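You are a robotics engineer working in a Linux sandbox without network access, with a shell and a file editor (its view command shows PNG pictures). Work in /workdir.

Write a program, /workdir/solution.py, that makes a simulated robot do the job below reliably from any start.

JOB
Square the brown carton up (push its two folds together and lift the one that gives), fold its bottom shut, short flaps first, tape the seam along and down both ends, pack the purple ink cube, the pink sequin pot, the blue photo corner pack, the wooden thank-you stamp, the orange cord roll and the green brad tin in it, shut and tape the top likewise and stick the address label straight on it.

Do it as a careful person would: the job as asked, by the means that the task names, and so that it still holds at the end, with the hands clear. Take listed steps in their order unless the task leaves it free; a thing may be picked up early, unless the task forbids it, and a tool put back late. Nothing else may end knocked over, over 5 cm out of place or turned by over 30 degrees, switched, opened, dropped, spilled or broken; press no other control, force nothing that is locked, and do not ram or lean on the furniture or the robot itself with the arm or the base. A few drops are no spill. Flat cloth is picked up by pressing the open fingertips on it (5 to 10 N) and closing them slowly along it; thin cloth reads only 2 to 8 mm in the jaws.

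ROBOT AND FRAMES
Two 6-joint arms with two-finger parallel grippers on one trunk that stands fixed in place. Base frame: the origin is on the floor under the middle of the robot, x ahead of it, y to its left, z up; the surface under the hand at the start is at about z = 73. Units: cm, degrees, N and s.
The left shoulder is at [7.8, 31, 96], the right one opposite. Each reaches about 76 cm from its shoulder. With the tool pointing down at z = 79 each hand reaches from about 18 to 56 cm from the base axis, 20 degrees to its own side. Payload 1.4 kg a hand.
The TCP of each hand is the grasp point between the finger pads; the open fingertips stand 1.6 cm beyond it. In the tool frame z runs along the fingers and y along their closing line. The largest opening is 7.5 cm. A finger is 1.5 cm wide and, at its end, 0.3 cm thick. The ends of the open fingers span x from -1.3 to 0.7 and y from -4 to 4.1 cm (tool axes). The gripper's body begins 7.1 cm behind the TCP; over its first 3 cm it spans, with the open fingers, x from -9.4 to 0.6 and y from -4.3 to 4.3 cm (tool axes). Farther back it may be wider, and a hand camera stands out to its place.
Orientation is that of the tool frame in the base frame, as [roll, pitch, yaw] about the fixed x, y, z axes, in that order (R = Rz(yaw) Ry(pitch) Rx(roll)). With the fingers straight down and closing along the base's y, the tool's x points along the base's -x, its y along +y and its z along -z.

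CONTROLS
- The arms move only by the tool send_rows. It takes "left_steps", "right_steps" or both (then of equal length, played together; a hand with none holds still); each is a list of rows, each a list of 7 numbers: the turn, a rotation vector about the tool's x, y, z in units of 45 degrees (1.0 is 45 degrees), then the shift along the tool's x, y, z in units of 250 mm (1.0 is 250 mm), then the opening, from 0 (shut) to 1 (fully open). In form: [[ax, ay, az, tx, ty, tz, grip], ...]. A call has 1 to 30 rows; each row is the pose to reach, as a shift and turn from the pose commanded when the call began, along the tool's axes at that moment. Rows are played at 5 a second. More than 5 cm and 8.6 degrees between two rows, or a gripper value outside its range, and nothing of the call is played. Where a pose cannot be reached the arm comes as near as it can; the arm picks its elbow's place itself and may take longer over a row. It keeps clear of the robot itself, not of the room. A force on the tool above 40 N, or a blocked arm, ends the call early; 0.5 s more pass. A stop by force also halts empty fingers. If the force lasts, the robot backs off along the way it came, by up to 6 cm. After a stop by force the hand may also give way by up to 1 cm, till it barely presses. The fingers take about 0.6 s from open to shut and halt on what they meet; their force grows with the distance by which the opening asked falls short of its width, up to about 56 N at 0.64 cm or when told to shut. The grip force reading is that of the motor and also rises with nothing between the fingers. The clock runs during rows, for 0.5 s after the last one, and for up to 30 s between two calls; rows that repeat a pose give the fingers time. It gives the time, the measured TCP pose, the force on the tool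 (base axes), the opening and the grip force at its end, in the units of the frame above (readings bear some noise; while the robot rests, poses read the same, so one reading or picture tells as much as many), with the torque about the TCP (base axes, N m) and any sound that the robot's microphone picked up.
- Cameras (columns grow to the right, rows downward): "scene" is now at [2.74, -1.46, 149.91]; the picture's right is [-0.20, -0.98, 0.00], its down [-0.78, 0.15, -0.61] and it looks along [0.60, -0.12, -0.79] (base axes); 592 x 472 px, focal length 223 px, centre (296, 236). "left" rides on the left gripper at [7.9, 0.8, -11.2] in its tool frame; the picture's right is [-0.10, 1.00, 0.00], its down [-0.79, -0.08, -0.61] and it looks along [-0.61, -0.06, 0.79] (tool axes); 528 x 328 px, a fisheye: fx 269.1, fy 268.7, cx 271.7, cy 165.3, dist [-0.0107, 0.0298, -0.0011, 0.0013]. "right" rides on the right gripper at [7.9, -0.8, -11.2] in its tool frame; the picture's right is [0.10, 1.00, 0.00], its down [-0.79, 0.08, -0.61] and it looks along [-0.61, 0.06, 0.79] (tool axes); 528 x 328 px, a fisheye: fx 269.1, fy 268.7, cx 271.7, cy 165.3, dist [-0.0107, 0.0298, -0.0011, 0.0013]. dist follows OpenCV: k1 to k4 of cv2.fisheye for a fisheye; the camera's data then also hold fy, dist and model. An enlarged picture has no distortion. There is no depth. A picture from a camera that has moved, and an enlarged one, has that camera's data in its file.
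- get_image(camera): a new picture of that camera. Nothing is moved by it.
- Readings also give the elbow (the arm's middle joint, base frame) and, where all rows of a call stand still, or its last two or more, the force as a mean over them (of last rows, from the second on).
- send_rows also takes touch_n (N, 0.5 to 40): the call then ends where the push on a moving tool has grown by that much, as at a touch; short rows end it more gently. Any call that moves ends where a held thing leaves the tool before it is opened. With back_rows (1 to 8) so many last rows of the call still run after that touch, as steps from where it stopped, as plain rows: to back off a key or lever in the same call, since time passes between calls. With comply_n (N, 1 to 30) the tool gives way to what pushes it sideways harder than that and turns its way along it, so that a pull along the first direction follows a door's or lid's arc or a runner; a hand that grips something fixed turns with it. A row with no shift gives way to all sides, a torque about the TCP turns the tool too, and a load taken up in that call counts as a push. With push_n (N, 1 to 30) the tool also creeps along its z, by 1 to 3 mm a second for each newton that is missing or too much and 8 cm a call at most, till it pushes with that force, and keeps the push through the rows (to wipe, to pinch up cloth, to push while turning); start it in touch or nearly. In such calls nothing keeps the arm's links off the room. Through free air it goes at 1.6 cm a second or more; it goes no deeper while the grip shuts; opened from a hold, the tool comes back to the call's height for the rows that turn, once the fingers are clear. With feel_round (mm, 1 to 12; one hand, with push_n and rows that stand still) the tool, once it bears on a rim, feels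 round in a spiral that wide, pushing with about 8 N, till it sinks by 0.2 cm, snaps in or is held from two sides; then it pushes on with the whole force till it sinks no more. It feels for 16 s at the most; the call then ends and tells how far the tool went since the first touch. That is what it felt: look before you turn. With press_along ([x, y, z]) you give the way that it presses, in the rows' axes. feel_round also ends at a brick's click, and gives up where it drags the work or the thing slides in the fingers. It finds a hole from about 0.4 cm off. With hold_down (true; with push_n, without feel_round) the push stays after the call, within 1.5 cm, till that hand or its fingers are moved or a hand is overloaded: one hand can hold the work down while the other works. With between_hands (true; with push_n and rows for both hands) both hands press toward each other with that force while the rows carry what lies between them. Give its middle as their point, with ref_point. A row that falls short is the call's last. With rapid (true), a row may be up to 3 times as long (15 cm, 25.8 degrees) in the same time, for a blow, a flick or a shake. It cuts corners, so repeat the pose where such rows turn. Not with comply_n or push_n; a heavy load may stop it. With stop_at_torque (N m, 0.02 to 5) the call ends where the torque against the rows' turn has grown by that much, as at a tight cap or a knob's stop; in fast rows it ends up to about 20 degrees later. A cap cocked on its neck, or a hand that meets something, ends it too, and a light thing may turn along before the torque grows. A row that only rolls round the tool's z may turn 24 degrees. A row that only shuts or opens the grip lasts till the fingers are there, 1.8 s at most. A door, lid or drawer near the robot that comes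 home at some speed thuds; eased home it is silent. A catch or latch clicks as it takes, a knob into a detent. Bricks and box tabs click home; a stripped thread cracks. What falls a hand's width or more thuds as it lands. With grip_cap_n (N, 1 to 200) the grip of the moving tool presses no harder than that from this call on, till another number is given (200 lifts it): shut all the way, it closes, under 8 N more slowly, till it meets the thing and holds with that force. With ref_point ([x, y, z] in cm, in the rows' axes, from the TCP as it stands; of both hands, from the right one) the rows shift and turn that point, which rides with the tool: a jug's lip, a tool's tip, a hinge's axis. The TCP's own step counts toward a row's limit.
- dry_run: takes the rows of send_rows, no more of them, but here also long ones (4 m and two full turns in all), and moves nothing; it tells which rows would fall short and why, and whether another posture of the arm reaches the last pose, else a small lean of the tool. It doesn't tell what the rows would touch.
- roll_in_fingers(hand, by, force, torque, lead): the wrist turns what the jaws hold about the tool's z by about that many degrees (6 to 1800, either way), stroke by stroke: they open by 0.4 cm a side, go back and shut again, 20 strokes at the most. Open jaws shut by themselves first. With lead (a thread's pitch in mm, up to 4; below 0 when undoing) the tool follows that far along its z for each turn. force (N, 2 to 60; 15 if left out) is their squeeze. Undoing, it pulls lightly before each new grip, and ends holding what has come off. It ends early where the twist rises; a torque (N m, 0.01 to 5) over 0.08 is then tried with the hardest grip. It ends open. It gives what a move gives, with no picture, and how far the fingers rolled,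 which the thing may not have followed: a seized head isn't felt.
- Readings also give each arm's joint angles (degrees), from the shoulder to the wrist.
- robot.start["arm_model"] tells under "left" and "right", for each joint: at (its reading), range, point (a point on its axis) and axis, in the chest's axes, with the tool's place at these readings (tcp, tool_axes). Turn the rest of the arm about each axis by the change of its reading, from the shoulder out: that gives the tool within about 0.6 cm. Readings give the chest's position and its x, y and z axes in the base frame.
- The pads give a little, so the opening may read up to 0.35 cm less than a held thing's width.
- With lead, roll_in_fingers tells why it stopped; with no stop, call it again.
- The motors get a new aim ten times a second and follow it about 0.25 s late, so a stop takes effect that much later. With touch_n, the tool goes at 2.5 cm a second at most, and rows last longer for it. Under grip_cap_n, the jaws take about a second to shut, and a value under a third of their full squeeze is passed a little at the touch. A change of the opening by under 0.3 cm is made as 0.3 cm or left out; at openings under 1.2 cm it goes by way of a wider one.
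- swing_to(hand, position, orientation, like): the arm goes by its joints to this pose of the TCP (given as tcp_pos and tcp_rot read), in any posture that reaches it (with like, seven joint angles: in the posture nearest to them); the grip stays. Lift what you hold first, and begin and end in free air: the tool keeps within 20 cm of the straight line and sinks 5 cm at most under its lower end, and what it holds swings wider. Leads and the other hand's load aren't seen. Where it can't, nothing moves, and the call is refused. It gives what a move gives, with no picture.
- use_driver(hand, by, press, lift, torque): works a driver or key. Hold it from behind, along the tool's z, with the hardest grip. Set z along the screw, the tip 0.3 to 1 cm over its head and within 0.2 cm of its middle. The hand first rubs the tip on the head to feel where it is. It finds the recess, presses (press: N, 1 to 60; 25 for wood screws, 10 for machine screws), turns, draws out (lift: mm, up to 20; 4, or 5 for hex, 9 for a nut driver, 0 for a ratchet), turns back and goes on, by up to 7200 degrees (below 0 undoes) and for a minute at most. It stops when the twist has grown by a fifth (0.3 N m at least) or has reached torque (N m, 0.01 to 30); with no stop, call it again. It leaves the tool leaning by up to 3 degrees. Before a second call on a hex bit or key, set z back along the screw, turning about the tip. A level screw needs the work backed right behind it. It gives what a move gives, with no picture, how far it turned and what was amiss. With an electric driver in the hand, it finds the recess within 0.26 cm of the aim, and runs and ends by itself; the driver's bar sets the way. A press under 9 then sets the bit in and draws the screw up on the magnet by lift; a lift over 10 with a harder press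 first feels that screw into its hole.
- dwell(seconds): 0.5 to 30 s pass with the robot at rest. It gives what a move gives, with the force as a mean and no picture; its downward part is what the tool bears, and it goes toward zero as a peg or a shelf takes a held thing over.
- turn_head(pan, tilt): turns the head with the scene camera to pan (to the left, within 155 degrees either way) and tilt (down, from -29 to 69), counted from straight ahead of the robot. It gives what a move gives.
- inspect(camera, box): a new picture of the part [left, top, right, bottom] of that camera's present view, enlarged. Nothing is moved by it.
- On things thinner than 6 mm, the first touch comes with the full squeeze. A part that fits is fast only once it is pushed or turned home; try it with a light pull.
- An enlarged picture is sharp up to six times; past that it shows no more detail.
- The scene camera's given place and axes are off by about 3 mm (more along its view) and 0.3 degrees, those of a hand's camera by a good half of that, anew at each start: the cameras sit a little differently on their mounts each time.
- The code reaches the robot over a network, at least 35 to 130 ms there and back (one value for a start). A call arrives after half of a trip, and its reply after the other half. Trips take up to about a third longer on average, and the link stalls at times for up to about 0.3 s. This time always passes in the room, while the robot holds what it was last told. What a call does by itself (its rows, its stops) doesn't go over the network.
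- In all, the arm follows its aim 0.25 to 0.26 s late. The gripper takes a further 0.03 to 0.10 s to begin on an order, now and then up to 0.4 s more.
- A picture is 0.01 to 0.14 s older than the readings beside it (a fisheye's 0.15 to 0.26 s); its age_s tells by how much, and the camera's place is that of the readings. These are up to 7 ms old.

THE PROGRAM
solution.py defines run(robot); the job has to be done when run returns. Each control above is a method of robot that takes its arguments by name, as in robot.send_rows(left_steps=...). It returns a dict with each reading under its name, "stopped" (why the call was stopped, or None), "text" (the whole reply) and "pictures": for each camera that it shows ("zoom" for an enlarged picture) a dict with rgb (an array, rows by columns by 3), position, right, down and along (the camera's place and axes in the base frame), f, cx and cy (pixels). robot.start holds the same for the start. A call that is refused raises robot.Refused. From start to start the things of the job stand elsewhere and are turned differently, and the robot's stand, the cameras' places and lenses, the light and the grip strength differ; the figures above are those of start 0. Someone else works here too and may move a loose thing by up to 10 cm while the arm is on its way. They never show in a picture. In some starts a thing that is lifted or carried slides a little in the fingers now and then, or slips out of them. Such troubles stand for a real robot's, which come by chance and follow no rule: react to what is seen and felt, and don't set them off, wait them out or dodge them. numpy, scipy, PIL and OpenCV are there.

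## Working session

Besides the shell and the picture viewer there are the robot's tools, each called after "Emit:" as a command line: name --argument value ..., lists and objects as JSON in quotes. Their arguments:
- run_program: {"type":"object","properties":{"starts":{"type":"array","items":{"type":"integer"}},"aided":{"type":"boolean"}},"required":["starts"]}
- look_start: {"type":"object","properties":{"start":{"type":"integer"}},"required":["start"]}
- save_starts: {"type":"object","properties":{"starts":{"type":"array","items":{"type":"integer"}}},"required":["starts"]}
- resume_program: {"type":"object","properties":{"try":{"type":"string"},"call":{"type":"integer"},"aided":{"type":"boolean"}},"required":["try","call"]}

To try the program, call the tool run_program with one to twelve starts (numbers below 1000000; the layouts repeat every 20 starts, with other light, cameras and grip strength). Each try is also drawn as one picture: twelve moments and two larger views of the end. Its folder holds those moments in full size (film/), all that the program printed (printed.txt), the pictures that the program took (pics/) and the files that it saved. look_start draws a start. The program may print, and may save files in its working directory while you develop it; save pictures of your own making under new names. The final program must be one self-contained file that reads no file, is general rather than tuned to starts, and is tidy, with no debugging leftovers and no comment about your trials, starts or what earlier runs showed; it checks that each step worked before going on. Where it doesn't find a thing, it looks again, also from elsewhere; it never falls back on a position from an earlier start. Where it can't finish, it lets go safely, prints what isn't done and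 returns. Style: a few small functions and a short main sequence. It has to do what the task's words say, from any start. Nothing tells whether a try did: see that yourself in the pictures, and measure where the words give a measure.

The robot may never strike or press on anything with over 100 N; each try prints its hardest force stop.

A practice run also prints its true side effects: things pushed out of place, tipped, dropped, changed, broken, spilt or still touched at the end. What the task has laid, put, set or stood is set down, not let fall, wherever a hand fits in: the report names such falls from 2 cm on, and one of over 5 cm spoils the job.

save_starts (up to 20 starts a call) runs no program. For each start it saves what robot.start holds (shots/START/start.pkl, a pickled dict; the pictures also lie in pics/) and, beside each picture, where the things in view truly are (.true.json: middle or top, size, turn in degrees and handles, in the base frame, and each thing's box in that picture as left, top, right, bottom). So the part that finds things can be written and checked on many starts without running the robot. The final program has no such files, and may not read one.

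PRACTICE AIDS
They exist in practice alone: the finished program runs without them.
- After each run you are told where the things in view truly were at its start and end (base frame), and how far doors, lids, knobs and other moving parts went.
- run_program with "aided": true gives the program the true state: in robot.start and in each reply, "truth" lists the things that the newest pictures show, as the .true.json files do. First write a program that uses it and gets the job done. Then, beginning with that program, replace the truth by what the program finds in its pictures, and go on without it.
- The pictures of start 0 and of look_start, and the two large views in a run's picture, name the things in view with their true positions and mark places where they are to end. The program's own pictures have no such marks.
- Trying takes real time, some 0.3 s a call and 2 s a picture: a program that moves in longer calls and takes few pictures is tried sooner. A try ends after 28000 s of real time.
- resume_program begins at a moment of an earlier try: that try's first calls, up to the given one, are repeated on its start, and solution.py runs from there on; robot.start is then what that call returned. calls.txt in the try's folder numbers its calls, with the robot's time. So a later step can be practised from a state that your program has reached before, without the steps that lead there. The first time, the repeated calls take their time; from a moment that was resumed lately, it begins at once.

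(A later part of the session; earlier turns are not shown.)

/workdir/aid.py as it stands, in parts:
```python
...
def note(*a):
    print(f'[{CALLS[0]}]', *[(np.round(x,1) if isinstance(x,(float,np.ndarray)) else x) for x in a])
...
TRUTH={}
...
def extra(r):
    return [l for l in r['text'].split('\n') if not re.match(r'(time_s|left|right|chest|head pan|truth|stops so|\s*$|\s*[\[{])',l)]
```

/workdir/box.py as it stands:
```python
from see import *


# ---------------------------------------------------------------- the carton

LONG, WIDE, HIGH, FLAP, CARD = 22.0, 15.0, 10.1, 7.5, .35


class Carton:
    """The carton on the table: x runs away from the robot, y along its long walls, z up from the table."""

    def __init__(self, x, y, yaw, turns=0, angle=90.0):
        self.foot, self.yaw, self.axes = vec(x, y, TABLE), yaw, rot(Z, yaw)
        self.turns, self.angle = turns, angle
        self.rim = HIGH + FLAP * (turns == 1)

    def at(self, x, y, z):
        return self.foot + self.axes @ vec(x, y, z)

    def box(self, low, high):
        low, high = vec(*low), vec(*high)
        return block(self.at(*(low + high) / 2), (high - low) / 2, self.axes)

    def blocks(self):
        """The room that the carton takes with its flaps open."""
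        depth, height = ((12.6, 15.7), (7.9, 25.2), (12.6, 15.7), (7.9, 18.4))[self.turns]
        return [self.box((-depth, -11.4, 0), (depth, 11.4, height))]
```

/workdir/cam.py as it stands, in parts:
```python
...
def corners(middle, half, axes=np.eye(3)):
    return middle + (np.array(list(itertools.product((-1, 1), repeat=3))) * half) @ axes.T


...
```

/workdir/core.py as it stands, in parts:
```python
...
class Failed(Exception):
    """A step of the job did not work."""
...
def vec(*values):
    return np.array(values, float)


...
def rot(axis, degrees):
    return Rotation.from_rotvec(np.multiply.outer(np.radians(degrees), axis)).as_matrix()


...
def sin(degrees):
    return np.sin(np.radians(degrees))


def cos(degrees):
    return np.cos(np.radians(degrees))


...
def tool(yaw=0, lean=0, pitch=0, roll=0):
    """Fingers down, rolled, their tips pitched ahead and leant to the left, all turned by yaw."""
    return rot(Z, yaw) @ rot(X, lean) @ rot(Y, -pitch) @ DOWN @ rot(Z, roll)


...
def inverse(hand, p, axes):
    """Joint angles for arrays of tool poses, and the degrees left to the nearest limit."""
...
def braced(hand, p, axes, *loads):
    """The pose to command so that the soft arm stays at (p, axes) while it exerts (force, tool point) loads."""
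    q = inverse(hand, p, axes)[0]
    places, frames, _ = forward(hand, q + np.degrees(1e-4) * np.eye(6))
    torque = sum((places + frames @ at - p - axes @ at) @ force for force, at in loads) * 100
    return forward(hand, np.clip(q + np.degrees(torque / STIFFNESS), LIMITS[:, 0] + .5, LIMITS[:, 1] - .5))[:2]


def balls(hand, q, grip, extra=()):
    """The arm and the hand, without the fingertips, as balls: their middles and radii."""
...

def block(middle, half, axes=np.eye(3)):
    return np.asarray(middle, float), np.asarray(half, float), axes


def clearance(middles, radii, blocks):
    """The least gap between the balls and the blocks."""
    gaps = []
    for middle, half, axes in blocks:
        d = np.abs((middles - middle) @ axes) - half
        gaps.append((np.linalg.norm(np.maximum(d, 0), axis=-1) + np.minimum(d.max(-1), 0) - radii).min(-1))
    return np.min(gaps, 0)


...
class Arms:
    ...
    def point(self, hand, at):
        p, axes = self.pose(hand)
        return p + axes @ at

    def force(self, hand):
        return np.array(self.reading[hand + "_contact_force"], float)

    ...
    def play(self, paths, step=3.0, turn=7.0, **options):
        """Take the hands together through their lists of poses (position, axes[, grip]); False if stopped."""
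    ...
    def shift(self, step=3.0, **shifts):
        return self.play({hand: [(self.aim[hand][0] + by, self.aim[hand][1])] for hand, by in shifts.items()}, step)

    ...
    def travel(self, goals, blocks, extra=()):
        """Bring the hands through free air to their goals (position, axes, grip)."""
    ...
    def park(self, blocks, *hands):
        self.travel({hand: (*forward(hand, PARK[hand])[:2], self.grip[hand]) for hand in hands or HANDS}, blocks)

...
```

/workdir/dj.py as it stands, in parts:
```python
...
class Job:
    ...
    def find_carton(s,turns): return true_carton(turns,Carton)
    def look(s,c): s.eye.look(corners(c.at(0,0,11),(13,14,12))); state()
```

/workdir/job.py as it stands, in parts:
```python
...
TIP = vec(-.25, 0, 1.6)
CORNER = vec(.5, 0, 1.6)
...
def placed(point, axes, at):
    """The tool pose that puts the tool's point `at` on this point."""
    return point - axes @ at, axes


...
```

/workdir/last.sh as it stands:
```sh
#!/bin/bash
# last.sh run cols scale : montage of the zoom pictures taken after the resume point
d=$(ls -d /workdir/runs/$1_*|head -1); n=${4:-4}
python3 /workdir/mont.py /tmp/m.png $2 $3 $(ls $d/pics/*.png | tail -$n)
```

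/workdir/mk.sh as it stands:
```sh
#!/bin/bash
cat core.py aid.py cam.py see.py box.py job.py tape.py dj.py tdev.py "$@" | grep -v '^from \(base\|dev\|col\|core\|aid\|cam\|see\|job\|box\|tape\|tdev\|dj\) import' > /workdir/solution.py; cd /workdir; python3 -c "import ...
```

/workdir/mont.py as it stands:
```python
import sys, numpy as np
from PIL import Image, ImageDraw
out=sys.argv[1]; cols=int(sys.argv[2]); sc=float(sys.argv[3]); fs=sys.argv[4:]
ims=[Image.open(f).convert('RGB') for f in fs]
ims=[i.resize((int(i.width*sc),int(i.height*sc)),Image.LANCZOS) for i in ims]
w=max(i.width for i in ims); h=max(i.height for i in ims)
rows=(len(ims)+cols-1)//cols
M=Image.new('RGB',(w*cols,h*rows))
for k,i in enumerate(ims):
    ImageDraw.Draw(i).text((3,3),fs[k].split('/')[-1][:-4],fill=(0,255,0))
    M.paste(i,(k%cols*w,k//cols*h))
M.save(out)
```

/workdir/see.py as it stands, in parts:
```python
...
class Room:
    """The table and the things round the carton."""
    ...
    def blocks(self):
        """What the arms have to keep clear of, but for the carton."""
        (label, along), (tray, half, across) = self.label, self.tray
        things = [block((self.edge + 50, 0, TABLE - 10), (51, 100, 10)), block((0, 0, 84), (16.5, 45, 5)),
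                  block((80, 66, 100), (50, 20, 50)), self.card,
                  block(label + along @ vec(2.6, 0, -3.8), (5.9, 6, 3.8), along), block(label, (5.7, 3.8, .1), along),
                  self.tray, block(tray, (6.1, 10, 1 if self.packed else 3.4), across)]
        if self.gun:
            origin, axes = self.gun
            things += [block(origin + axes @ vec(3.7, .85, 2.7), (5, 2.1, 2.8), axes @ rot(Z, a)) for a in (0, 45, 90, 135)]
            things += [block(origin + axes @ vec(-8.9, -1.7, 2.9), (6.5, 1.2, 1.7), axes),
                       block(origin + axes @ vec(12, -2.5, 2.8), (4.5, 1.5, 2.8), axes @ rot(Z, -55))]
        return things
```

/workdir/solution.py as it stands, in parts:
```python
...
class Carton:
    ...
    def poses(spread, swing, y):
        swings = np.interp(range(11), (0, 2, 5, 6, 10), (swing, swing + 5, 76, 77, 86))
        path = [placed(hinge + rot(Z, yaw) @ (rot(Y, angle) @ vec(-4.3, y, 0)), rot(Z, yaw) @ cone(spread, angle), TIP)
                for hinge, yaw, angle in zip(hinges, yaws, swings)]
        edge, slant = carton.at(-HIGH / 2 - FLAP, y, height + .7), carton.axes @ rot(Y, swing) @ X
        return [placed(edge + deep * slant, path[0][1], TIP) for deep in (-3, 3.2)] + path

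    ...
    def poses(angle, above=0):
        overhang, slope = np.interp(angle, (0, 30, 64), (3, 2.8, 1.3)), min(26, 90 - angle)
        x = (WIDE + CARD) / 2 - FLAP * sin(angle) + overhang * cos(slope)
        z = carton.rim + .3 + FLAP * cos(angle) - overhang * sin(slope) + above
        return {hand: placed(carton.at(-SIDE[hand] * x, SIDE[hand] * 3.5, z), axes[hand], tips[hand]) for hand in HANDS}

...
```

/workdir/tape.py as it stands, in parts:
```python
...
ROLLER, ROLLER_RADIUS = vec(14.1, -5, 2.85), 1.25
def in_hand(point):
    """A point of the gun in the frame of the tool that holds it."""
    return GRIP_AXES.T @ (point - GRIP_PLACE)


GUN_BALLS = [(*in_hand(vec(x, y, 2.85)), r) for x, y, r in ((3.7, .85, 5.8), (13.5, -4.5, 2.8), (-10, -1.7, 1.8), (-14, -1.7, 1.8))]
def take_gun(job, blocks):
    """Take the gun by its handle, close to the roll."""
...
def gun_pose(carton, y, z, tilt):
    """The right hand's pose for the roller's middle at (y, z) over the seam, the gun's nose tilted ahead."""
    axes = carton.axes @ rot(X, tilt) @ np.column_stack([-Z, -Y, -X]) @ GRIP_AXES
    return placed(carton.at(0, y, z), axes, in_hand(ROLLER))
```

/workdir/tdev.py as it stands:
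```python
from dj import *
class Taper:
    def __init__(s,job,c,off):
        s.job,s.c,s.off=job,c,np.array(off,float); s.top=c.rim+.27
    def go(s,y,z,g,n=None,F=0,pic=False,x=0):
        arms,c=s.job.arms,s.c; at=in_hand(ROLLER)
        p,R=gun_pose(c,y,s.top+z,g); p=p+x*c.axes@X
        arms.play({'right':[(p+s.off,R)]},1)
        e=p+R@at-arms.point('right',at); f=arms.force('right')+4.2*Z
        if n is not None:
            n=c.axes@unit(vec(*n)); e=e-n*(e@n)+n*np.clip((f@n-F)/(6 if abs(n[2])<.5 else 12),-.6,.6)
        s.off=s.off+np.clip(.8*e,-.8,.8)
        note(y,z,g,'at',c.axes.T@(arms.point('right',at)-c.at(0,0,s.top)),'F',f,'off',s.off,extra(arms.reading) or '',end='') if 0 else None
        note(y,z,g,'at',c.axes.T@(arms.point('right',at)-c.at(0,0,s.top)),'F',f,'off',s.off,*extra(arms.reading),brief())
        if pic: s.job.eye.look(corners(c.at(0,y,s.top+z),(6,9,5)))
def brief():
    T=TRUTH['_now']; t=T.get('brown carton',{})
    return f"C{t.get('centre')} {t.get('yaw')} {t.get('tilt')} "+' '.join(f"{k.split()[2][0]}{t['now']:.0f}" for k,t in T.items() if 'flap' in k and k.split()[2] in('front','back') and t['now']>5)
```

Emit:
resume_program --try "062_start1" --call 190 --aided true

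```text
start 1: the program ran to its end; ended at 319 s after 12 calls; force stops 0; side effects: swap carton is still touched; swap carton right is still touched; swap carton left top is still touched; swap gun is still touched; picture: runs/063_start1/film.png
truly, at the start (base frame, cm): brown carton middle [41.7, -12.7, 73.2], turned -106.0 degrees; purple ink cube middle [35.2, 30.9, 74.6], turned -102.0 degrees; brown carton inside top [37.4, -11.5, 80.8], turned -106.0 degrees; pink sequin pot middle [34.1, 23.4, 74.8], turned -97.0 degrees; blue photo corner pack middle [33.0, 15.9, 74.7], turned -101.0 degrees; wooden thank-you stamp middle [42.7, 29.8, 74.7], turned -96.0 degrees; orange cord roll middle [41.6, 22.3, 74.9], turned -100.0 degrees; green brad tin middle [40.5, 14.8, 74.5], turned -95.0 degrees; address label middle [55.6, 11.2, 80.5], turned -80.0 degrees; brown carton left bottom flap middle [34.5, -7.0, 73.8], turned to 0.0 degrees (shut 90.0, open 0.0); brown carton front bottom flap middle [33.2, -10.2, 73.2], turned to 0.0 degrees (shut 90.0, open 0.0); brown carton left wall middle [42.7, -9.3, 73.8], turned to 2.0 degrees (shut 90.0, open 0.0); brown carton back bottom flap middle [29.0, -24.6, 74.1], turned to 0.0 degrees (shut 90.0, open 0.0); supplies tray middle [37.9, 22.8, 73.5], turned -98.0 degrees; brown carton back wall middle [37.5, -27.1, 74.1], turned to 178.0 degrees (shut 90.0, open 0.0); brown carton left top flap middle [50.8, -11.7, 73.8], turned to 0.0 degrees (shut 90.0, open 0.0)
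truly, at the end (base frame, cm): brown carton middle [25.2, -27.9, 85.6], turned -146.0 degrees; purple ink cube middle [35.2, 30.9, 74.6], turned -102.0 degrees; brown carton inside top [29.5, -34.2, 90.1], turned -146.0 degrees; pink sequin pot middle [34.1, 23.4, 74.8], turned -97.0 degrees; wooden thank-you stamp middle [42.7, 29.8, 74.7], turned -96.0 degrees; orange cord roll middle [41.6, 22.3, 74.9], turned -100.0 degrees; green brad tin middle [40.5, 14.8, 74.5], turned -95.0 degrees; address label middle [55.6, 11.2, 80.5], turned -80.0 degrees; brown carton left top flap middle [38.6, -28.1, 77.2], turned to 0.2 degrees (shut 90.0, open 0.0); brown carton left wall middle [38.6, -28.1, 85.6], turned to 88.4 degrees (shut 90.0, open 0.0); teal tape gun middle [31.6, -62.5, 102.2], turned 90.0 degrees; brown carton left bottom flap middle [35.4, -30.1, 90.3], turned to 89.8 degrees (shut 90.0, open 0.0); brown carton back wall middle [33.5, -40.8, 85.6], turned to 91.6 degrees (shut 90.0, open 0.0); brown carton back bottom flap middle [31.4, -37.7, 90.7], turned to 89.7 degrees (shut 90.0, open 0.0); brown carton front top flap middle [25.2, -27.9, 76.8], turned to 0.4 degrees (shut 90.0, open 0.0); brown carton front bottom flap middle [27.4, -31.1, 90.7], turned to 90.1 degrees (shut 90.0, open 0.0)
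truly, parts that move: brown carton left bottom flap turns from 90 (shut) to 0 (open) degrees: 0 at the start, 0 to 90.1 on the way, 89.8 at the end; brown carton front bottom flap turns from 90 (shut) to 0 (open) degrees: 0 at the start, 0 to 90.2 on the way, 90.1 at the end; brown carton left wall turns from 90 (shut) to 0 (open) degrees: 2 at the start, 2 to 88.4 on the way, 88.4 at the end; brown carton back bottom flap turns from 90 (shut) to 0 (open) degrees: 0 at the start, 0 to 89.8 on the way, 89.7 at the end; brown carton back wall turns from 90 (shut) to 0 (open) degrees: 178 at the start, 91.6 to 178 on the way, 91.6 at the end; brown carton left top flap turns from 90 (shut) to 0 (open) degrees: 0 at the start, 0 to 0.2 on the way, 0.2 at the end; brown carton front top flap turns from 90 (shut) to 0 (open) degrees: 0.6 at the start, 0.4 to 0.6 on the way, 0.4 at the end; brown carton right bottom flap turns from 90 (shut) to 0 (open) degrees: 89.9 at the start, 89.8 to 89.9 on the way, 89.8 at the end
[193] -9.0 [ 34.9 -18.9  73. ]
[194] -15.0 [ 34.9 -20.8  73. ]
[195] -22.0 [ 34.5 -22.7  73. ]
[196] -29.0 [ 34.  -24.4  73. ]
[197] -37.0 [ 33.2 -26.1  73. ]
[198] -44.0 [ 32.1 -27.6  73. ]
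[199] -51.0 [ 31. -29.  73.]
[200] -52.0 [ 30.  -31.8  73. ]
[201] -56.0 [ 29.5 -34.2  73. ]
```

```bash
cd /workdir && ./last.sh 063 1 1.3 1
```

```text
(no output)
```

View /tmp/m.png

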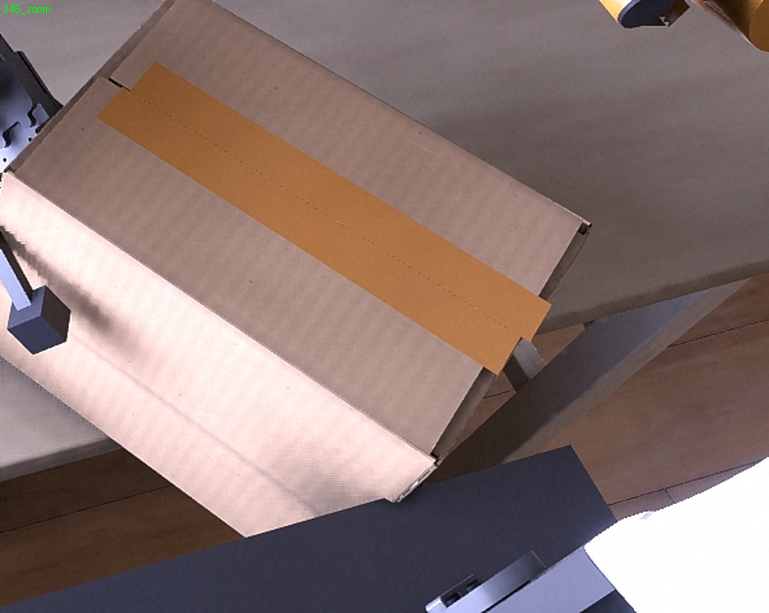

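```bash
cd /workdir
cat > h1.py <<'E'
import builtins
from aid import *
import core
core.note=lambda *a:None
from tape import *
import pickle,sys
def room(n):
    d=pickle.load(open(f'/workdir/rooms/{n}.pkl','rb')); r=Room.__new__(Room); r.__dict__.update(d['room']); r.gun=None; return r
rm=room(1); print(rm.edge,rm.label[0])
def frame(az,el,roll):
    z=vec(cos(az)*cos(el),sin(az)*cos(el),-sin(el)); x=vec(-cos(az)*sin(el),-sin(az)*sin(el),-cos(el))
    return np.column_stack([x,np.cross(z,x),z])@rot(Z,roll)
ori=[(az,el,ro) for az in range(-110,1,15) for el in (15,25,35,50,65) for ro in range(-180,180,30)]
RR=np.array([frame(*o) for o in ori])
for turns in (1,3):
  for cx,cy,yaw in ((36,-19,0),(36,-28,0),(38,-19,15),(38,-28,15),(42,-19,30),(42,-28,30),(46,-19,0),(46,-28,15),(36,-25,-15)):
    c=Carton(cx,cy,yaw,turns); top=c.rim+.27
    path=[gun_pose(c,y,top+z,g) for y,z,g in ((9,1.25,-35),(12,.8,-45),(12.6,-2,-48),(12.6,-4.5,-48))]
    first=[gun_pose(c,y,top+z,g) for y,z,g in ((-12.6,-5,10),(-12.6,0,10),(-9,1.25,10),(0,1.25,0))]
    q,m=inverse('right',np.array([p[0] for p in path]),np.array([p[1] for p in path]))
    m1=inverse('right',np.array([p[0] for p in first]),np.array([p[1] for p in first]))[1]
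    B,r=balls('right',q,.3,GUN_BALLS); gap=clearance(B,r,rm.blocks()).min()
    B=B.reshape(-1,3); r=np.tile(r,len(path))
    blocks=rm.blocks()+[c.box((-7.9,-11.4,0),(7.9,11.4,top))]
    res=[]
    for x in (-6,6):
        best=(-99,)
        for y in (-4,0,4,8):
            P=c.at(x,y,top)-RR@TIP
            ql,ml=inverse('left',P,c.axes@np.eye(3)*0+RR) if 1 else 0
            L,rl=balls('left',ql,0)
            d=(np.linalg.norm(L[:,:,None]-B,axis=-1)-rl[:,None]-r).min((1,2))
            g=clearance(L,rl,blocks)
            s=np.where((ml>6)&(g>.5),d,-99); i=s.argmax()
            if s[i]>best[0]: best=(round(s[i],1),x,y,ori[i],round(ml[i]),round(g[i],1))
        res.append(best)
    print(turns,cx,cy,yaw,'m',m.min().round(),m1.min().round(),'gap',gap.round(1),*res)
E
python3 h1.py 2>&1 | sed 's/np.float64//g'
```

```text
25.8 [55.08 11.07 80.5 ]
1 36 -19 0 m 12.0 33.0 gap 9.7 ((2.9), -6, -4, (-5, 15, 90), 13, (2.2)) ((-3.3), 6, -4, (-20, 35, 90), 14, (1.1))
1 36 -28 0 m 14.0 38.0 gap 9.7 ((1.5), -6, 0, (-20, 15, 90), 28, (1.1)) ((-2.4), 6, 8, (-110, 15, -150), 8, (0.7))
1 38 -19 15 m 18.0 44.0 gap 8.5 ((-2.7), -6, -4, (-5, 15, 120), 9, (1.0)) ((-0.2), 6, 8, (-110, 15, 0), 16, (0.8))
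1 38 -28 15 m 22.0 32.0 gap 8.5 ((-2.3), -6, 0, (-20, 15, 120), 23, (0.6)) ((1.8), 6, 8, (-110, 15, -60), 19, (0.6))
1 42 -19 30 m 30.0 36.0 gap 8.5 ((-2.2), -6, 8, (-65, 15, 90), 28, (0.7)) ((3.6), 6, 8, (-110, 25, -180), 12, (1.3))
1 42 -28 30 m 28.0 26.0 gap 8.5 ((-2.4), -6, 8, (-65, 15, 90), 29, (0.7)) ((4.9), 6, 8, (-110, 15, -90), 6, (1.1))
1 46 -19 0 m 19.0 45.0 gap 11.3 ((3.9), -6, -4, (-5, 15, 120), 19, (2.1)) ((-4.0), 6, -4, (-35, 35, 90), 9, (1.1))
1 46 -28 15 m 33.0 39.0 gap 11.3 ((-0.6), -6, 0, (-20, 15, 120), 10, (1.1)) ((-1.3), 6, 8, (-80, 15, -60), 45, (0.7))
1 36 -25 -15 m 10.0 30.0 gap 11.3 ((5.6), -6, 0, (-35, 15, 90), 43, (0.6)) ((-0.7), 6, 4, (-20, 35, 60), 7, (1.3))
3 36 -19 0 m 12.0 17.0 gap 3.8 ((-1.9), -6, 8, (-50, 25, 60), 37, (0.6)) ((-3.5), 6, 8, (-80, 35, -30), 55, (1.8))
3 36 -28 0 m 14.0 28.0 gap 3.8 ((-2.2), -6, 0, (-35, 25, 30), 50, (1.5)) ((-2.5), 6, 8, (-110, 15, -120), 14, (0.5))
3 38 -19 15 m 18.0 32.0 gap 1.9 ((-3.9), -6, 4, (-110, 35, -90), 40, (1.1)) ((0.6), 6, 8, (-110, 25, -180), 9, (1.2))
3 38 -28 15 m 22.0 32.0 gap 1.9 ((-4.0), -6, 8, (-95, 15, 30), 38, (0.8)) ((1.8), 6, 8, (-110, 15, -60), 21, (0.6))
3 42 -19 30 m 30.0 36.0 gap 1.9 ((-3.2), -6, 4, (-110, 25, -30), 32, (0.9)) ((3.8), 6, 8, (-110, 15, -30), 15, (1.3))
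3 42 -28 30 m 18.0 26.0 gap 1.9 ((-3.1), -6, 8, (-50, 15, 0), 39, (0.9)) ((4.9), 6, 8, (-110, 15, -90), 8, (1.1))
3 46 -19 0 m 19.0 32.0 gap 3.8 ((3.1), -6, -4, (-5, 15, 90), 11, (0.8)) ((-5.1), 6, 4, (-5, 35, 90), 11, (1.1))
3 46 -28 15 m 33.0 39.0 gap 3.8 ((-3.0), -6, 8, (-80, 15, -120), 8, (0.7)) ((-1.3), 6, 8, (-80, 15, -60), 45, (0.7))
3 36 -25 -15 m 10.0 13.0 gap 3.8 ((3.4), -6, 8, (-35, 25, 60), 53, (0.8)) ((-1.2), 6, -4, (-20, 35, -60), 10, (1.3))
```

```bash
cd /workdir && cat > h1.py <<'E'
from aid import *
import core
core.note=lambda *a:None
from tape import *
import pickle,sys,glob
def room(n):
    d=pickle.load(open(f'/workdir/rooms/{n}.pkl','rb')); r=Room.__new__(Room); r.__dict__.update(d['room']); r.gun=None; return r
print(glob.glob('rooms/*'))
rm=room(1); print(rm.edge,rm.label[0])
def frame(az,el,roll):
    z=vec(cos(az)*cos(el),sin(az)*cos(el),-sin(el)); x=vec(-cos(az)*sin(el),-sin(az)*sin(el),-cos(el))
    return np.column_stack([x,np.cross(z,x),z])@rot(Z,roll)
ori=[(az,el,ro) for az in range(-70,21,10) for el in (12,18,24,30,38) for ro in range(30,181,15)]
RR=np.array([frame(*o) for o in ori])
for turns in (1,3):
  for cx,cy,yaw in itertools.product((36,41,47),(-19,-26),(0,-10,-20)):
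    c=Carton(cx,cy,yaw,turns); top=c.rim+.27
    path=[gun_pose(c,y,top+z,g) for y,z,g in ((2,1.25,-10),(9,1.25,-35),(12,.8,-45),(12.6,-2,-45),(12.6,-4.5,-45))]
    first=[gun_pose(c,y,top+z,g) for y,z,g in ((-12.6,-5,10),(-12.6,0,10),(-9,1.25,10),(0,1.25,0))]
    q,m=inverse('right',np.array([p[0] for p in path]),np.array([p[1] for p in path]))
    m1=inverse('right',np.array([p[0] for p in first]),np.array([p[1] for p in first]))[1]
    B,r=balls('right',q,.3,GUN_BALLS); gap=clearance(B,r,rm.blocks()).min()
    keep=np.ones(len(r),bool); keep[[17+5,17+6]]=False   # round gun balls are too fat sideways
    keep=np.ones(len(r),bool); keep[22:24]=False
    B=B[:,keep].reshape(-1,3); r=np.tile(r[keep],len(path))
    blocks=rm.blocks()+[c.box((-7.9,-11.4,0),(7.9,11.4,top)),c.box((-3,-11,0),(3,14,40))]
    res=[]
    for x in (-5.5,):
      for y in (-4,0,4,8):
            P=c.at(x,y,top)-RR@TIP
            ql,ml=inverse('left',P,RR)
            L,rl=balls('left',ql,0)
            d=(np.linalg.norm(L[:,:,None]-B,axis=-1)-rl[:,None]-r).min((1,2))
            g=clearance(L,rl,blocks)
            s=np.where((ml>6)&(g>.7),d,-99); i=s.argmax()
            res.append(f'{s[i]:5.1f} {ori[i]} m{ml[i]:.0f}')
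    print(turns,cx,cy,yaw,'m',m.min().round(),m1.min().round(),'|',' | '.join(res))
E
python3 h1.py 2>&1 | sed 's/np.float64//g'
```

```text
['rooms/1.pkl']
25.8 [55.08 11.07 80.5 ]
1 36 -19 0 m 13.0 33.0 |   1.7 (-10, 30, 90) m7 |   2.0 (0, 24, 105) m12 |   3.0 (10, 24, 135) m7 |   1.1 (-20, 18, 75) m33
1 36 -19 -10 m 4.0 28.0 |   2.7 (-40, 12, 75) m44 |   3.2 (-30, 12, 90) m39 |   3.5 (-40, 12, 60) m35 |   3.9 (-30, 12, 75) m34
1 36 -19 -20 m -53.0 26.0 |   0.8 (-40, 12, 75) m43 |   1.4 (-30, 12, 90) m39 |   1.6 (-20, 12, 105) m31 |   1.2 (-50, 12, 90) m20
1 36 -26 0 m 15.0 40.0 |   3.0 (-20, 18, 105) m9 |   2.6 (-10, 12, 90) m17 |   1.4 (-20, 12, 90) m28 |   1.2 (-10, 12, 90) m19
1 36 -26 -10 m 13.0 33.0 |   7.2 (-20, 12, 90) m26 |   6.8 (-10, 12, 90) m18 |   6.5 (0, 12, 105) m12 |   4.9 (0, 12, 105) m13
1 36 -26 -20 m 11.0 29.0 |   6.0 (-40, 12, 75) m48 |   6.4 (-30, 12, 90) m38 |   6.5 (-20, 12, 105) m29 |   6.1 (-10, 12, 105) m22
1 41 -19 0 m 16.0 38.0 |   3.4 (0, 12, 45) m7 |   2.0 (0, 12, 105) m15 |   3.1 (10, 18, 105) m7 |   2.1 (20, 24, 165) m9
1 41 -19 -10 m 7.0 32.0 |   3.1 (-30, 12, 105) m25 |   3.3 (-30, 12, 105) m24 |   4.1 (-40, 12, 60) m35 |   4.7 (-30, 12, 60) m36
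1 41 -19 -20 m -55.0 28.0 |   0.6 (-40, 12, 105) m21 |   1.1 (-30, 12, 120) m9 |   1.0 (-60, 12, 75) m27 |   1.8 (-50, 12, 75) m26
1 41 -26 0 m 20.0 45.0 |   4.3 (-20, 12, 105) m14 |   3.9 (-10, 12, 105) m17 |   3.9 (0, 12, 105) m10 |   2.5 (10, 24, 180) m12
1 41 -26 -10 m 16.0 37.0 |   8.0 (-20, 12, 105) m25 |   7.3 (-10, 12, 105) m22 |   6.7 (0, 12, 105) m15 |   5.2 (-30, 12, 60) m46
1 41 -26 -20 m 13.0 31.0 |   6.4 (-50, 12, 105) m18 |   6.4 (-30, 12, 120) m10 |   6.4 (-20, 12, 120) m14 |   5.9 (-10, 12, 120) m21
1 47 -19 0 m 21.0 46.0 |   5.3 (0, 12, 135) m7 |   3.4 (10, 12, 165) m9 |   2.7 (10, 12, 135) m13 |   4.1 (20, 12, 150) m9
1 47 -19 -10 m -5.0 39.0 |   1.0 (-50, 12, 75) m43 |   2.1 (-40, 12, 105) m18 |   3.1 (-50, 12, 75) m33 |   3.2 (-40, 12, 75) m32
1 47 -19 -20 m -65.0 34.0 |  -0.2 (-30, 12, 120) m8 |   0.6 (-60, 12, 75) m35 |   0.9 (-50, 12, 90) m29 |   1.4 (-40, 12, 75) m32
1 47 -26 0 m 26.0 53.0 |   4.7 (-30, 12, 120) m8 |   6.3 (-10, 12, 120) m10 |   5.6 (0, 12, 120) m10 |   4.8 (10, 12, 150) m12
1 47 -26 -10 m 20.0 44.0 |   8.5 (-20, 12, 105) m12 |   7.9 (-10, 12, 120) m19 |   7.2 (0, 12, 120) m17 |   6.2 (10, 12, 150) m14
1 47 -26 -20 m -2.0 37.0 |   3.4 (-50, 12, 105) m17 |   4.2 (-50, 12, 105) m16 |   4.5 (-30, 12, 120) m7 |   4.0 (-50, 12, 75) m38
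3 36 -19 0 m 13.0 17.0 |  -2.3 (-20, 30, 60) m40 |  -2.5 (-30, 24, 30) m46 |  -1.9 (-20, 30, 60) m41 |  -1.7 (-40, 24, 45) m43
3 36 -19 -10 m 11.0 11.0 |  -0.1 (-40, 30, 60) m56 |   0.4 (-30, 30, 60) m49 |   0.9 (-30, 24, 45) m48 |   1.4 (-30, 24, 45) m48
3 36 -19 -20 m -24.0 9.0 |  -2.1 (-50, 24, 45) m51 |  -1.3 (-70, 30, 105) m10 |  -0.9 (-70, 30, 105) m8 |  -0.2 (-50, 18, 45) m23
3 36 -26 0 m 15.0 26.0 |  -1.5 (-30, 30, 60) m20 |  -1.8 (-20, 38, 75) m9 |  -1.9 (-10, 38, 90) m14 |  -1.9 (-30, 30, 60) m49
3 36 -26 -10 m 13.0 18.0 |   1.5 (-30, 38, 75) m12 |   1.8 (-20, 30, 60) m37 |   1.6 (-40, 24, 45) m56 |   1.7 (-30, 24, 45) m48
3 36 -26 -20 m 11.0 12.0 |   2.7 (-30, 30, 45) m44 |   2.5 (-20, 30, 60) m40 |   3.5 (-50, 18, 45) m38 |   3.5 (-40, 24, 60) m50
3 41 -19 0 m 16.0 24.0 |   0.7 (0, 18, 30) m8 |  -0.1 (0, 30, 90) m11 |   0.1 (10, 30, 105) m6 |  -0.5 (-30, 18, 45) m37
3 41 -19 -10 m 13.0 16.0 |   0.9 (0, 18, 30) m19 |   1.1 (-30, 24, 75) m50 |   1.3 (-50, 30, 105) m20 |   1.9 (-30, 18, 30) m36
3 41 -19 -20 m -25.0 12.0 |  -0.5 (-70, 30, 105) m9 |   0.4 (-70, 18, 45) m33 |   1.9 (-60, 18, 90) m22 |   2.3 (-50, 12, 45) m13
3 41 -26 0 m 20.0 32.0 |   0.5 (-20, 18, 30) m16 |  -0.1 (-10, 18, 30) m21 |  -0.5 (0, 18, 30) m18 |  -0.7 (-20, 18, 30) m39
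3 41 -26 -10 m 16.0 23.0 |   4.1 (-20, 18, 30) m27 |   3.6 (-10, 24, 60) m7 |   3.3 (0, 18, 45) m19 |   3.0 (-30, 18, 60) m46
3 41 -26 -20 m 13.0 16.0 |   4.8 (-20, 24, 60) m17 |   4.1 (-10, 24, 60) m16 |   4.2 (-50, 18, 60) m39 |   4.0 (-40, 18, 60) m39
3 47 -19 0 m 21.0 34.0 |   2.5 (-10, 18, 120) m28 |   3.4 (10, 12, 165) m8 |   2.0 (10, 12, 120) m13 |   2.9 (20, 12, 150) m7
3 47 -19 -10 m 16.0 26.0 |   2.5 (0, 12, 60) m9 |   4.5 (10, 12, 150) m8 |   2.3 (10, 12, 150) m14 |   2.5 (20, 12, 165) m10
3 47 -19 -20 m -37.0 19.0 |   1.3 (-60, 12, 75) m27 |   2.1 (-60, 12, 75) m23 |   2.7 (-50, 12, 75) m20 |   3.0 (-40, 12, 75) m18
3 47 -26 0 m 26.0 42.0 |   3.4 (-30, 12, 90) m23 |   3.0 (-10, 12, 45) m11 |   3.8 (0, 18, 150) m12 |   3.8 (10, 12, 150) m9
3 47 -26 -10 m 20.0 32.0 |   6.9 (-20, 12, 60) m10 |   7.2 (-10, 12, 75) m11 |   7.9 (0, 12, 120) m13 |   6.2 (10, 12, 150) m14
3 47 -26 -20 m 16.0 23.0 |   5.6 (-20, 18, 90) m13 |   5.6 (-10, 18, 120) m18 |   5.6 (-20, 12, 120) m11 |   5.4 (-10, 12, 120) m16
```

```bash
cd /workdir && cat v1.py; ls shots/0 shots/0/pics; python3 - <<'E'
import json,glob
for n in range(20):
    T={}
    for f in glob.glob(f'shots/{n}/pics/*.true.json'):
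        d=json.load(open(f))
        for t in (d if isinstance(d,list) else d.get('things',d.get('truth',[]))): T[t['name']]=t
    print(n,*[f"{k.split()[-1]}{T[k]['centre'][:2]}{T[k]['yaw']:.0f}" for k in ('brown carton','teal tape gun','supplies tray','address label') if k in T])
print(T.keys())
E
```

```text
from aid import *
from see import *
import glob,time,sys
ims=[]
for f in sorted(glob.glob('runs/028*/survey.pkl')):
    d=pickle.load(open(f,'rb')); T=d['truth']; p=d['pics']['table']; t0=time.time()
    r=Room(p); im=p['rgb'].copy()
    def draw(c,half,R):
        uv=project(p,c+np.array([[-1,-1,0],[1,-1,0],[1,1,0],[-1,1,0]])*(*half[:2],0)@R.T); cv2.polylines(im,[(uv*8).astype(np.int32)],True,(0,255,0),1,cv2.LINE_AA,3)
    draw(r.tray[0]+.8*Z,r.tray[1],r.tray[2]); draw(r.label[0],(5.7,3.8),r.label[1]); draw(r.card[0]*(1,1,0)+73*Z,r.card[1],rot(Z,heading(r.card[2][:,0]))); draw(vec(r.edge,-20,73),(0,50),np.eye(3)); draw(vec(*r.flat[0][:2],73.9),(12.6,18.4),rot(Z,r.flat[0][2]))
    ims.append(im[:340])
    t=T['brown carton inside']; c=np.array(t['top'])+rot(Z,t['yaw']+90)@vec(4.5,-7.5,0)
    g=find_gun(d['pics']['gun']); l=find_label(d['pics']['label'],vec(*r.label[0][:2],heading(r.label[1][:,0])),(2,2,8))
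    s=f"{f[5:15]} {time.time()-t0:.1f}s edge {r.edge} card {r.card[0][:2].round()} flat {r.flat[0]-vec(*c[:2],t['yaw']+90)} {r.flat[1]:.2f} label {(l[0]-T['address label']['centre'])[:2]} {heading(l[1][:,0])-T['address label']['yaw']-90:.1f} gun {g[0][:2]} {heading(g[1][:,0]):.1f} {heading(r.gun[1][:,0]):.1f}"
    if 'teal tape gun' in T: s+=f" {T['teal tape gun']['centre']} {T['teal tape gun']['yaw']}"
    print(s)
cv2.imwrite('pics/m.png',cv2.resize(np.vstack([np.hstack(ims[i:i+3]) for i in (0,3,6)])[...,::-1],None,fx=.7,fy=.7,interpolation=cv2.INTER_AREA))
shots/0:
pics
start.pkl

shots/0/pics:
000_left.json
000_left.png
000_left.true.json
000_right.json
000_right.png
000_right.true.json
000_scene.json
000_scene.png
000_scene.true.json
0 carton[55.8, -20.5]-85 label[68.8, 4.6]-105
1 carton[41.7, -12.7]-106 tray[37.9, 22.8]-98 label[55.6, 11.2]-80
2 tray[49.3, 15.6]72 label[69.0, 6.4]-96
3 carton[40.4, -26.4]-75 tray[39.7, 8.7]93 label[56.6, 9.0]-103
4 tray[42.3, 13.5]-93 label[61.4, 14.3]-110
5 carton[50.6, -16.7]-88 label[55.5, 11.8]-79
6 carton[35.4, -14.5]-78 tray[32.9, 16.7]-90 label[49.2, 12.6]-90
7 carton[49.3, -18.8]-110 tray[38.0, 16.6]91 label[57.9, 13.2]-80
8 tray[44.0, 16.5]-90 label[61.4, 14.0]-90
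9 tray[42.2, 13.4]-105 label[59.2, 7.5]-95
10 carton[50.5, -16.5]-90 tray[44.0, 11.5]-90 label[61.4, 9.0]-90
11 carton[38.7, -24.3]-88 tray[35.0, 15.8]-85 label[54.5, 6.6]-91
12 carton[46.2, -16.2]-95 tray[39.8, 27.8]94 label[54.1, 12.8]-93
13 carton[50.5, -11.5]-90 label[61.4, 14.0]-90
14 carton[39.7, -20.1]-81 tray[35.9, 10.3]-105 label[53.7, 5.9]-84
15 carton[45.3, -15.8]-60 tray[45.7, 21.3]94 label[64.4, 13.7]-96
16 carton[32.8, -9.7]-84 tray[26.2, 18.8]89 label[49.1, 19.0]-85
17 carton[35.0, -24.9]-107 tray[28.9, 10.4]68 label[46.5, 9.2]-98
18 carton[35.5, -11.5]-90 tray[26.9, 23.8]87 label[46.4, 14.0]-90
19 carton[53.8, -13.7]-104 label[69.3, 8.6]-103
dict_keys(['brown carton', 'purple ink cube', 'brown carton inside', 'pink sequin pot', 'blue photo corner pack', 'wooden thank-you stamp', 'orange cord roll', 'green brad tin', 'address label', 'brown carton back bottom flap', 'brown carton front bottom flap', 'brown carton right bottom flap', 'brown carton left bottom flap', 'window handle', 'brown carton back wall', 'brown carton left wall'])
```

```bash
cd /workdir && ls -d runs/028* runs/006* | tr '\n' ' '; python3 v1.py; cat s1.py
```

```text
runs/006_start0 runs/006_start1 runs/006_start2 runs/006_start3 runs/006_start4 runs/006_start5 runs/006_start6 runs/006_start7 runs/006_start8 runs/006_start9 runs/028_start0 runs/028_start1 runs/028_start2 runs/028_start3 runs/028_start4 runs/028_start5 runs/028_start6 runs/028_start7 runs/028_start8 runs/028_start9 028_start0 0.8s edge 37.05 card [ 81. -21.] flat [0.07 0.28 0.23] 0.85 label [0.19 0.43] -0.3 gun [ 55.77 -62.58] 1.7 2.8
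028_start1 0.7s edge 25.8 card [ 72. -22.] flat [-0.65 -0.82  1.08] 0.55 label [-0.6  -0.18] 0.0 gun [ 45.82 -50.88] 2.4 2.4 [46.5, -50.6, 75.9] 3.0
028_start2 0.7s edge 36.8 card [ 88. -26.] flat [-0.15 -0.19  0.18] 0.86 label [-0.2  -0.16] 0.4 gun [ 57.7  -61.24] -5.3 -4.6
028_start3 0.7s edge 26.05 card [ 72. -26.] flat [-0.53 -0.28  0.11] 0.81 label [-0.3  -0.35] -0.5 gun [ 48.29 -59.17] -0.2 0.4
028_start4 0.7s edge 30.55 card [ 80. -20.] flat [-0.34 -0.78  0.26] 0.73 label [-0.28 -0.41] -0.3 gun [ 55.27 -55.19] 13.3 16.3
028_start5 0.7s edge 26.55 card [ 76. -24.] flat [ 0.24 -0.51 -0.29] 0.66 label [0.7  0.17] -0.7 gun [ 47.35 -53.1 ] 11.5 12.7 [47.4, -53.7, 75.9] 14.0
028_start6 0.7s edge 19.8 card [ 64. -19.] flat [-0.05  0.17  0.11] 0.83 label [0.33 0.44] -0.1 gun [ 37.56 -51.49] -0.3 2.0 [37.5, -51.3, 75.9] 1.0
028_start7 0.6s edge 26.8 card [ 78. -20.] flat [ 0.03 -0.99 -0.05] 0.85 label [ 0.31 -1.13] -0.1 gun [ 49.6  -56.39] 14.0 17.8
028_start8 0.6s edge 30.55 card [ 78. -10.] flat [0.02 0.04 0.37] 0.76 label [0.3  0.04] -0.1 gun [ 52.03 -48.49] 8.4 9.7
028_start9 0.6s edge 32.3 card [ 83. -20.] flat [ 0.41 -0.53 -0.14] 0.82 label [ 0.7  -0.24] -0.5 gun [ 51.2  -56.91] -1.8 -1.2
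from cam import *
def run(robot):
    arms=Arms(robot); T0={t['name']:t for t in robot.start['truth']}
    arms.park([block((50,0,63),(100,100,20))])
    eye=Eye(arms); P={'whole':eye.whole}
    P['table']=eye.look(corners(vec(48,-18,73),(32,52,0)))
    T=dict(T0); T.update(TRUTH)
    c=np.array(T['brown carton inside']['top'])+(4,-7,-7.8)
    P['carton']=eye.look(corners(c,(19,24,0)))
    P['gun']=eye.look(corners(np.array(TRUTH['teal tape gun']['centre']) if 'teal tape gun' in TRUTH else vec(c[0],-54,76),(18,13,3)))
    P['tray']=eye.look(corners(np.mean([T[k]['centre'] for k in T if k.split()[0] in ('purple','pink','blue','wooden','orange','green')],0),(11,14,2)))
    P['label']=eye.look(corners(np.array(T['address label']['centre']),(10,10,0)))
    T.update(TRUTH); T.pop('_now')
    pickle.dump(dict(truth=T,pics=P),open('survey.pkl','wb'))
```

```bash
cd /workdir && python3 - <<'E'
import re
s=open('core.py').read()
s=s.replace('''def block(middle, half, axes=np.eye(3)):
    return np.asarray(middle, float), np.asarray(half, float), axes
''','''def block(middle, half, axes=np.eye(3), rounding=0.0):
    return np.asarray(middle, float), np.asarray(half, float), axes, rounding


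def arm_blocks(hand, poses, extra=()):
    """The room that an arm takes in these poses."""
    return [block(middle, (0, 0, 0), rounding=radius) for pose in poses
            for middle, radius in zip(*balls(hand, inverse(hand, *pose)[0], .4, extra))]
''')
s=s.replace('''    for middle, half, axes in blocks:
        d = np.abs((middles - middle) @ axes) - half
        gaps.append((np.linalg.norm(np.maximum(d, 0), axis=-1) + np.minimum(d.max(-1), 0) - radii).min(-1))''','''    for middle, half, axes, rounding in blocks:
        d = np.abs((middles - middle) @ axes) - half
        gaps.append((np.linalg.norm(np.maximum(d, 0), axis=-1) + np.minimum(d.max(-1), 0) - radii).min(-1) - rounding)''')
s+='''

class Contact:
    """A point of a hand that is led over surfaces with a chosen force, which the soft arm's stretch provides."""

    def __init__(self, arms, hand, at, *loads):
        self.arms, self.hand, self.at, self.loads = arms, hand, at, loads
        self.sag, self.misread = np.zeros(3), np.zeros(3)

    def go(self, goal, force=np.zeros(3), drag=np.zeros(3), touching=True):
        """Go to the goal pose; how far from it the point came to rest. The readings' error is learnt from the touch."""
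        p, axes = goal[0] + self.misread, goal[1]
        pose = braced(self.hand, p + self.sag, axes, (force + drag, self.at), *self.loads)
        if not self.arms.play({self.hand: [pose]}, 1.2, 5):
            raise Failed("a hand was stopped")
        error = self.arms.point(self.hand, self.at) - p - axes @ self.at
        across = force * (error @ force) / max(force @ force, 1e-6)
        self.sag = self.sag - np.clip(.6 * (error - across), -.5, .5)
        self.misread = self.misread + np.clip(.7 * across, -.5, .5) * touching
        return error
'''
open('core.py','w').write(s)
s=open('see.py').read()
s=s.replace("(label, along), (tray, half, across) = self.label, self.tray","(label, along), (tray, half, across, _) = self.label, self.tray")
open('see.py','w').write(s)
import pickle
d=pickle.load(open('rooms/1.pkl','rb'))
for k in ('tray','card'):
    if len(d['room'][k])==3: d['room'][k]=(*d['room'][k],0.)
pickle.dump(d,open('rooms/1.pkl','wb'))
E
grep -n "" runs/053_start1/printed.txt | tail -14 | cut -c1-200; tail -8 runs/053_start1/solution.py; tail -12 runs/053_start1/calls.txt | cut -c1-150
```

```text
26:[99]  C[27.8, -17.2, 85.6] yaw-93 tilt90 lbf=90 rbf=90 bbf=86 fbf=88 w 88.6
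27:[100] 88 [0.7 0.5 9. ] [-0.1 -0.3  6.2] [ 0.3  0.9 -1.5] [-1.2 -0.  -1.2]
28:[100]  C[27.8, -17.2, 85.6] yaw-93 tilt90 lbf=90 rbf=90 bbf=90 fbf=90 w 88.6
29:[101] 90 [ 1.5 -0.7  5.9] [-1.9 -1.3  7.3] [-0.1  1.2 -1.9] [-1.1 -0.2 -1.2]
30:[101]  C[27.9, -17.2, 85.6] yaw-93 tilt90 lbf=90 rbf=90 bbf=90 fbf=90 w 88.6
31:[102]  C[27.9, -17.2, 85.6] yaw-93 tilt90 lbf=90 rbf=90 bbf=90 fbf=90 w 88.6
32:[104] [ 3.1 -3.2  7.7] [-0.3  1.4 -2.3]
33:[104]  C[27.8, -17.2, 85.6] yaw-93 tilt90 lbf=90 fbf=90 rbf=90 bbf=83 w 88.4
34:[105] [ 1.2 -0.3 10.5] [-0.5  1.6 -2.6]
35:[105]  C[27.8, -17.2, 85.6] yaw-93 tilt90 lbf=90 fbf=90 rbf=90 bbf=83 w 88.4
36:[106] [ 2.1 -0.6 11.3] [-0.7  1.8 -2.9]
37:[106]  C[27.8, -17.2, 85.6] yaw-93 tilt90 lbf=90 fbf=90 rbf=90 bbf=83 w 88.4
38:[106] TIGHT way right -0.7 0
39:[109]  C[27.8, -17.2, 85.6] yaw-93 tilt90 lbf=90 fbf=90 bbf=83 rbf=90 w 88.4
        s.arms.park([block((50,0,63),(100,100,20))]); s.eye=Eye(s.arms)
        s.room=Room(s.eye.look(corners(vec(48,-15,73),(32,55,0))))
        pickle.dump(dict(room=s.room.__dict__,whole=s.eye.whole),open(f'/workdir/rooms/{start_no()}.pkl','wb'))
    def find_carton(s,turns): return true_carton(turns,Carton)
    def look(s,c): s.eye.look(corners(c.at(0,0,11),(13,14,12))); state()
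def run(robot):
    job=Job(robot,'051_start1',84)
    c=job.find_carton(1); fold_long_flaps(job,c); job.arms.park(job.room.blocks()+c.blocks(),'right'); job.look(c)
98 190.9 s send_rows
99 191.6 s send_rows
100 192.4 s send_rows
101 193.2 s send_rows
102 193.2 s inspect
103 194.2 s send_rows
104 194.9 s send_rows
105 195.7 s send_rows
106 196.5 s send_rows
107 203.3 s send_rows
108 205.1 s send_rows
109 205.2 s inspect
```

```bash
cd /workdir && cat >> tape.py <<'E'


def press_top(job, carton, spot, axes, grip, force, blocks):
    """Press the left fingertips on a spot of the shut carton's top."""
    arms, contact = job.arms, Contact(job.arms, "left", CORNER)

    def pose(above):
        return placed(carton.at(*spot, carton.top + above), axes, CORNER)

    arms.travel({"left": (*pose(3), grip)}, blocks)
    for _ in range(2):
        contact.go(pose(1.8))
    for share in (.4, 1, 1):
        contact.go(pose(0), -force * share * Z, touching=share == 1)
        note("press", contact.misread, contact.sag, arms.force("left"), brief())
    return contact


def release(job, by):
    arms = job.arms
    p, axes = arms.pose("left")
    arms.play({"left": [(p + Z, axes), (p + by, axes)]}, 1.5)
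E
sed -i 's/        self.rim = HIGH + FLAP \* (turns == 1)/        self.rim = HIGH + FLAP * (turns == 1)\n        self.top = self.rim + .3/' box.py
cat >> box.py <<'E'

    def shut(self):
        """The room that the carton takes with its upper flaps shut."""
        return [self.box((-7.9, -11.4, 0), (7.9, 11.4, self.top))]
E
cat > t1.py <<'E'
from tdev import *
def run(robot):
    job=Job(robot,'053_start1',101); arms=job.arms
    c=job.find_carton(1); note(c.foot,c.yaw)
    release(job,c.axes@vec(0,3,5)); note(brief())
    press_top(job,c,(0,5.5),tool(c.yaw,-30,10,90),.45,18,job.room.blocks()+c.shut()+arm_blocks('right',[arms.pose('right')]))
    job.look(c)
    arms.shift(right=c.axes@vec(0,-3,6)); note(brief())
    blocks=c.shut()+arm_blocks('left',[arms.pose('left')])
    arms.park(job.room.blocks()+blocks,'right')
    take_gun(job,blocks)
    arms.travel({'right':(*gun_pose(c,-16,c.top-7,12),0)},blocks+job.room.blocks(),GUN_BALLS)
    roller=Contact(arms,'right',in_hand(ROLLER),(4.2*Z,in_hand(vec(2,.3,2.85))))
    for _ in range(3): note(roller.go(gun_pose(c,-15,c.top-7,12)),roller.sag)
    job.eye.look(corners(c.at(0,-15,c.top),(8,10,10))); print(TRUTH['_now'].get('teal tape gun'),arms.pose('right'))
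    def go(y,z,g,F,**k):
        e=roller.go(gun_pose(c,y,c.top+z,g),c.axes@vec(*F),**k)
        note(y,z,'e',e,'mis',roller.misread,'sag',roller.sag,'F',arms.force('right')+4.2*Z,*extra(arms.reading),brief())
    for F in (2,4,7): go(-12.62,-7,12,(0,F,0))
    for z in np.arange(-6.5,1.1,.5): go(-12.62,z,12,(0,7,0),touching=z<-2)
E
./mk.sh t1.py
```

```text
(no output)
```

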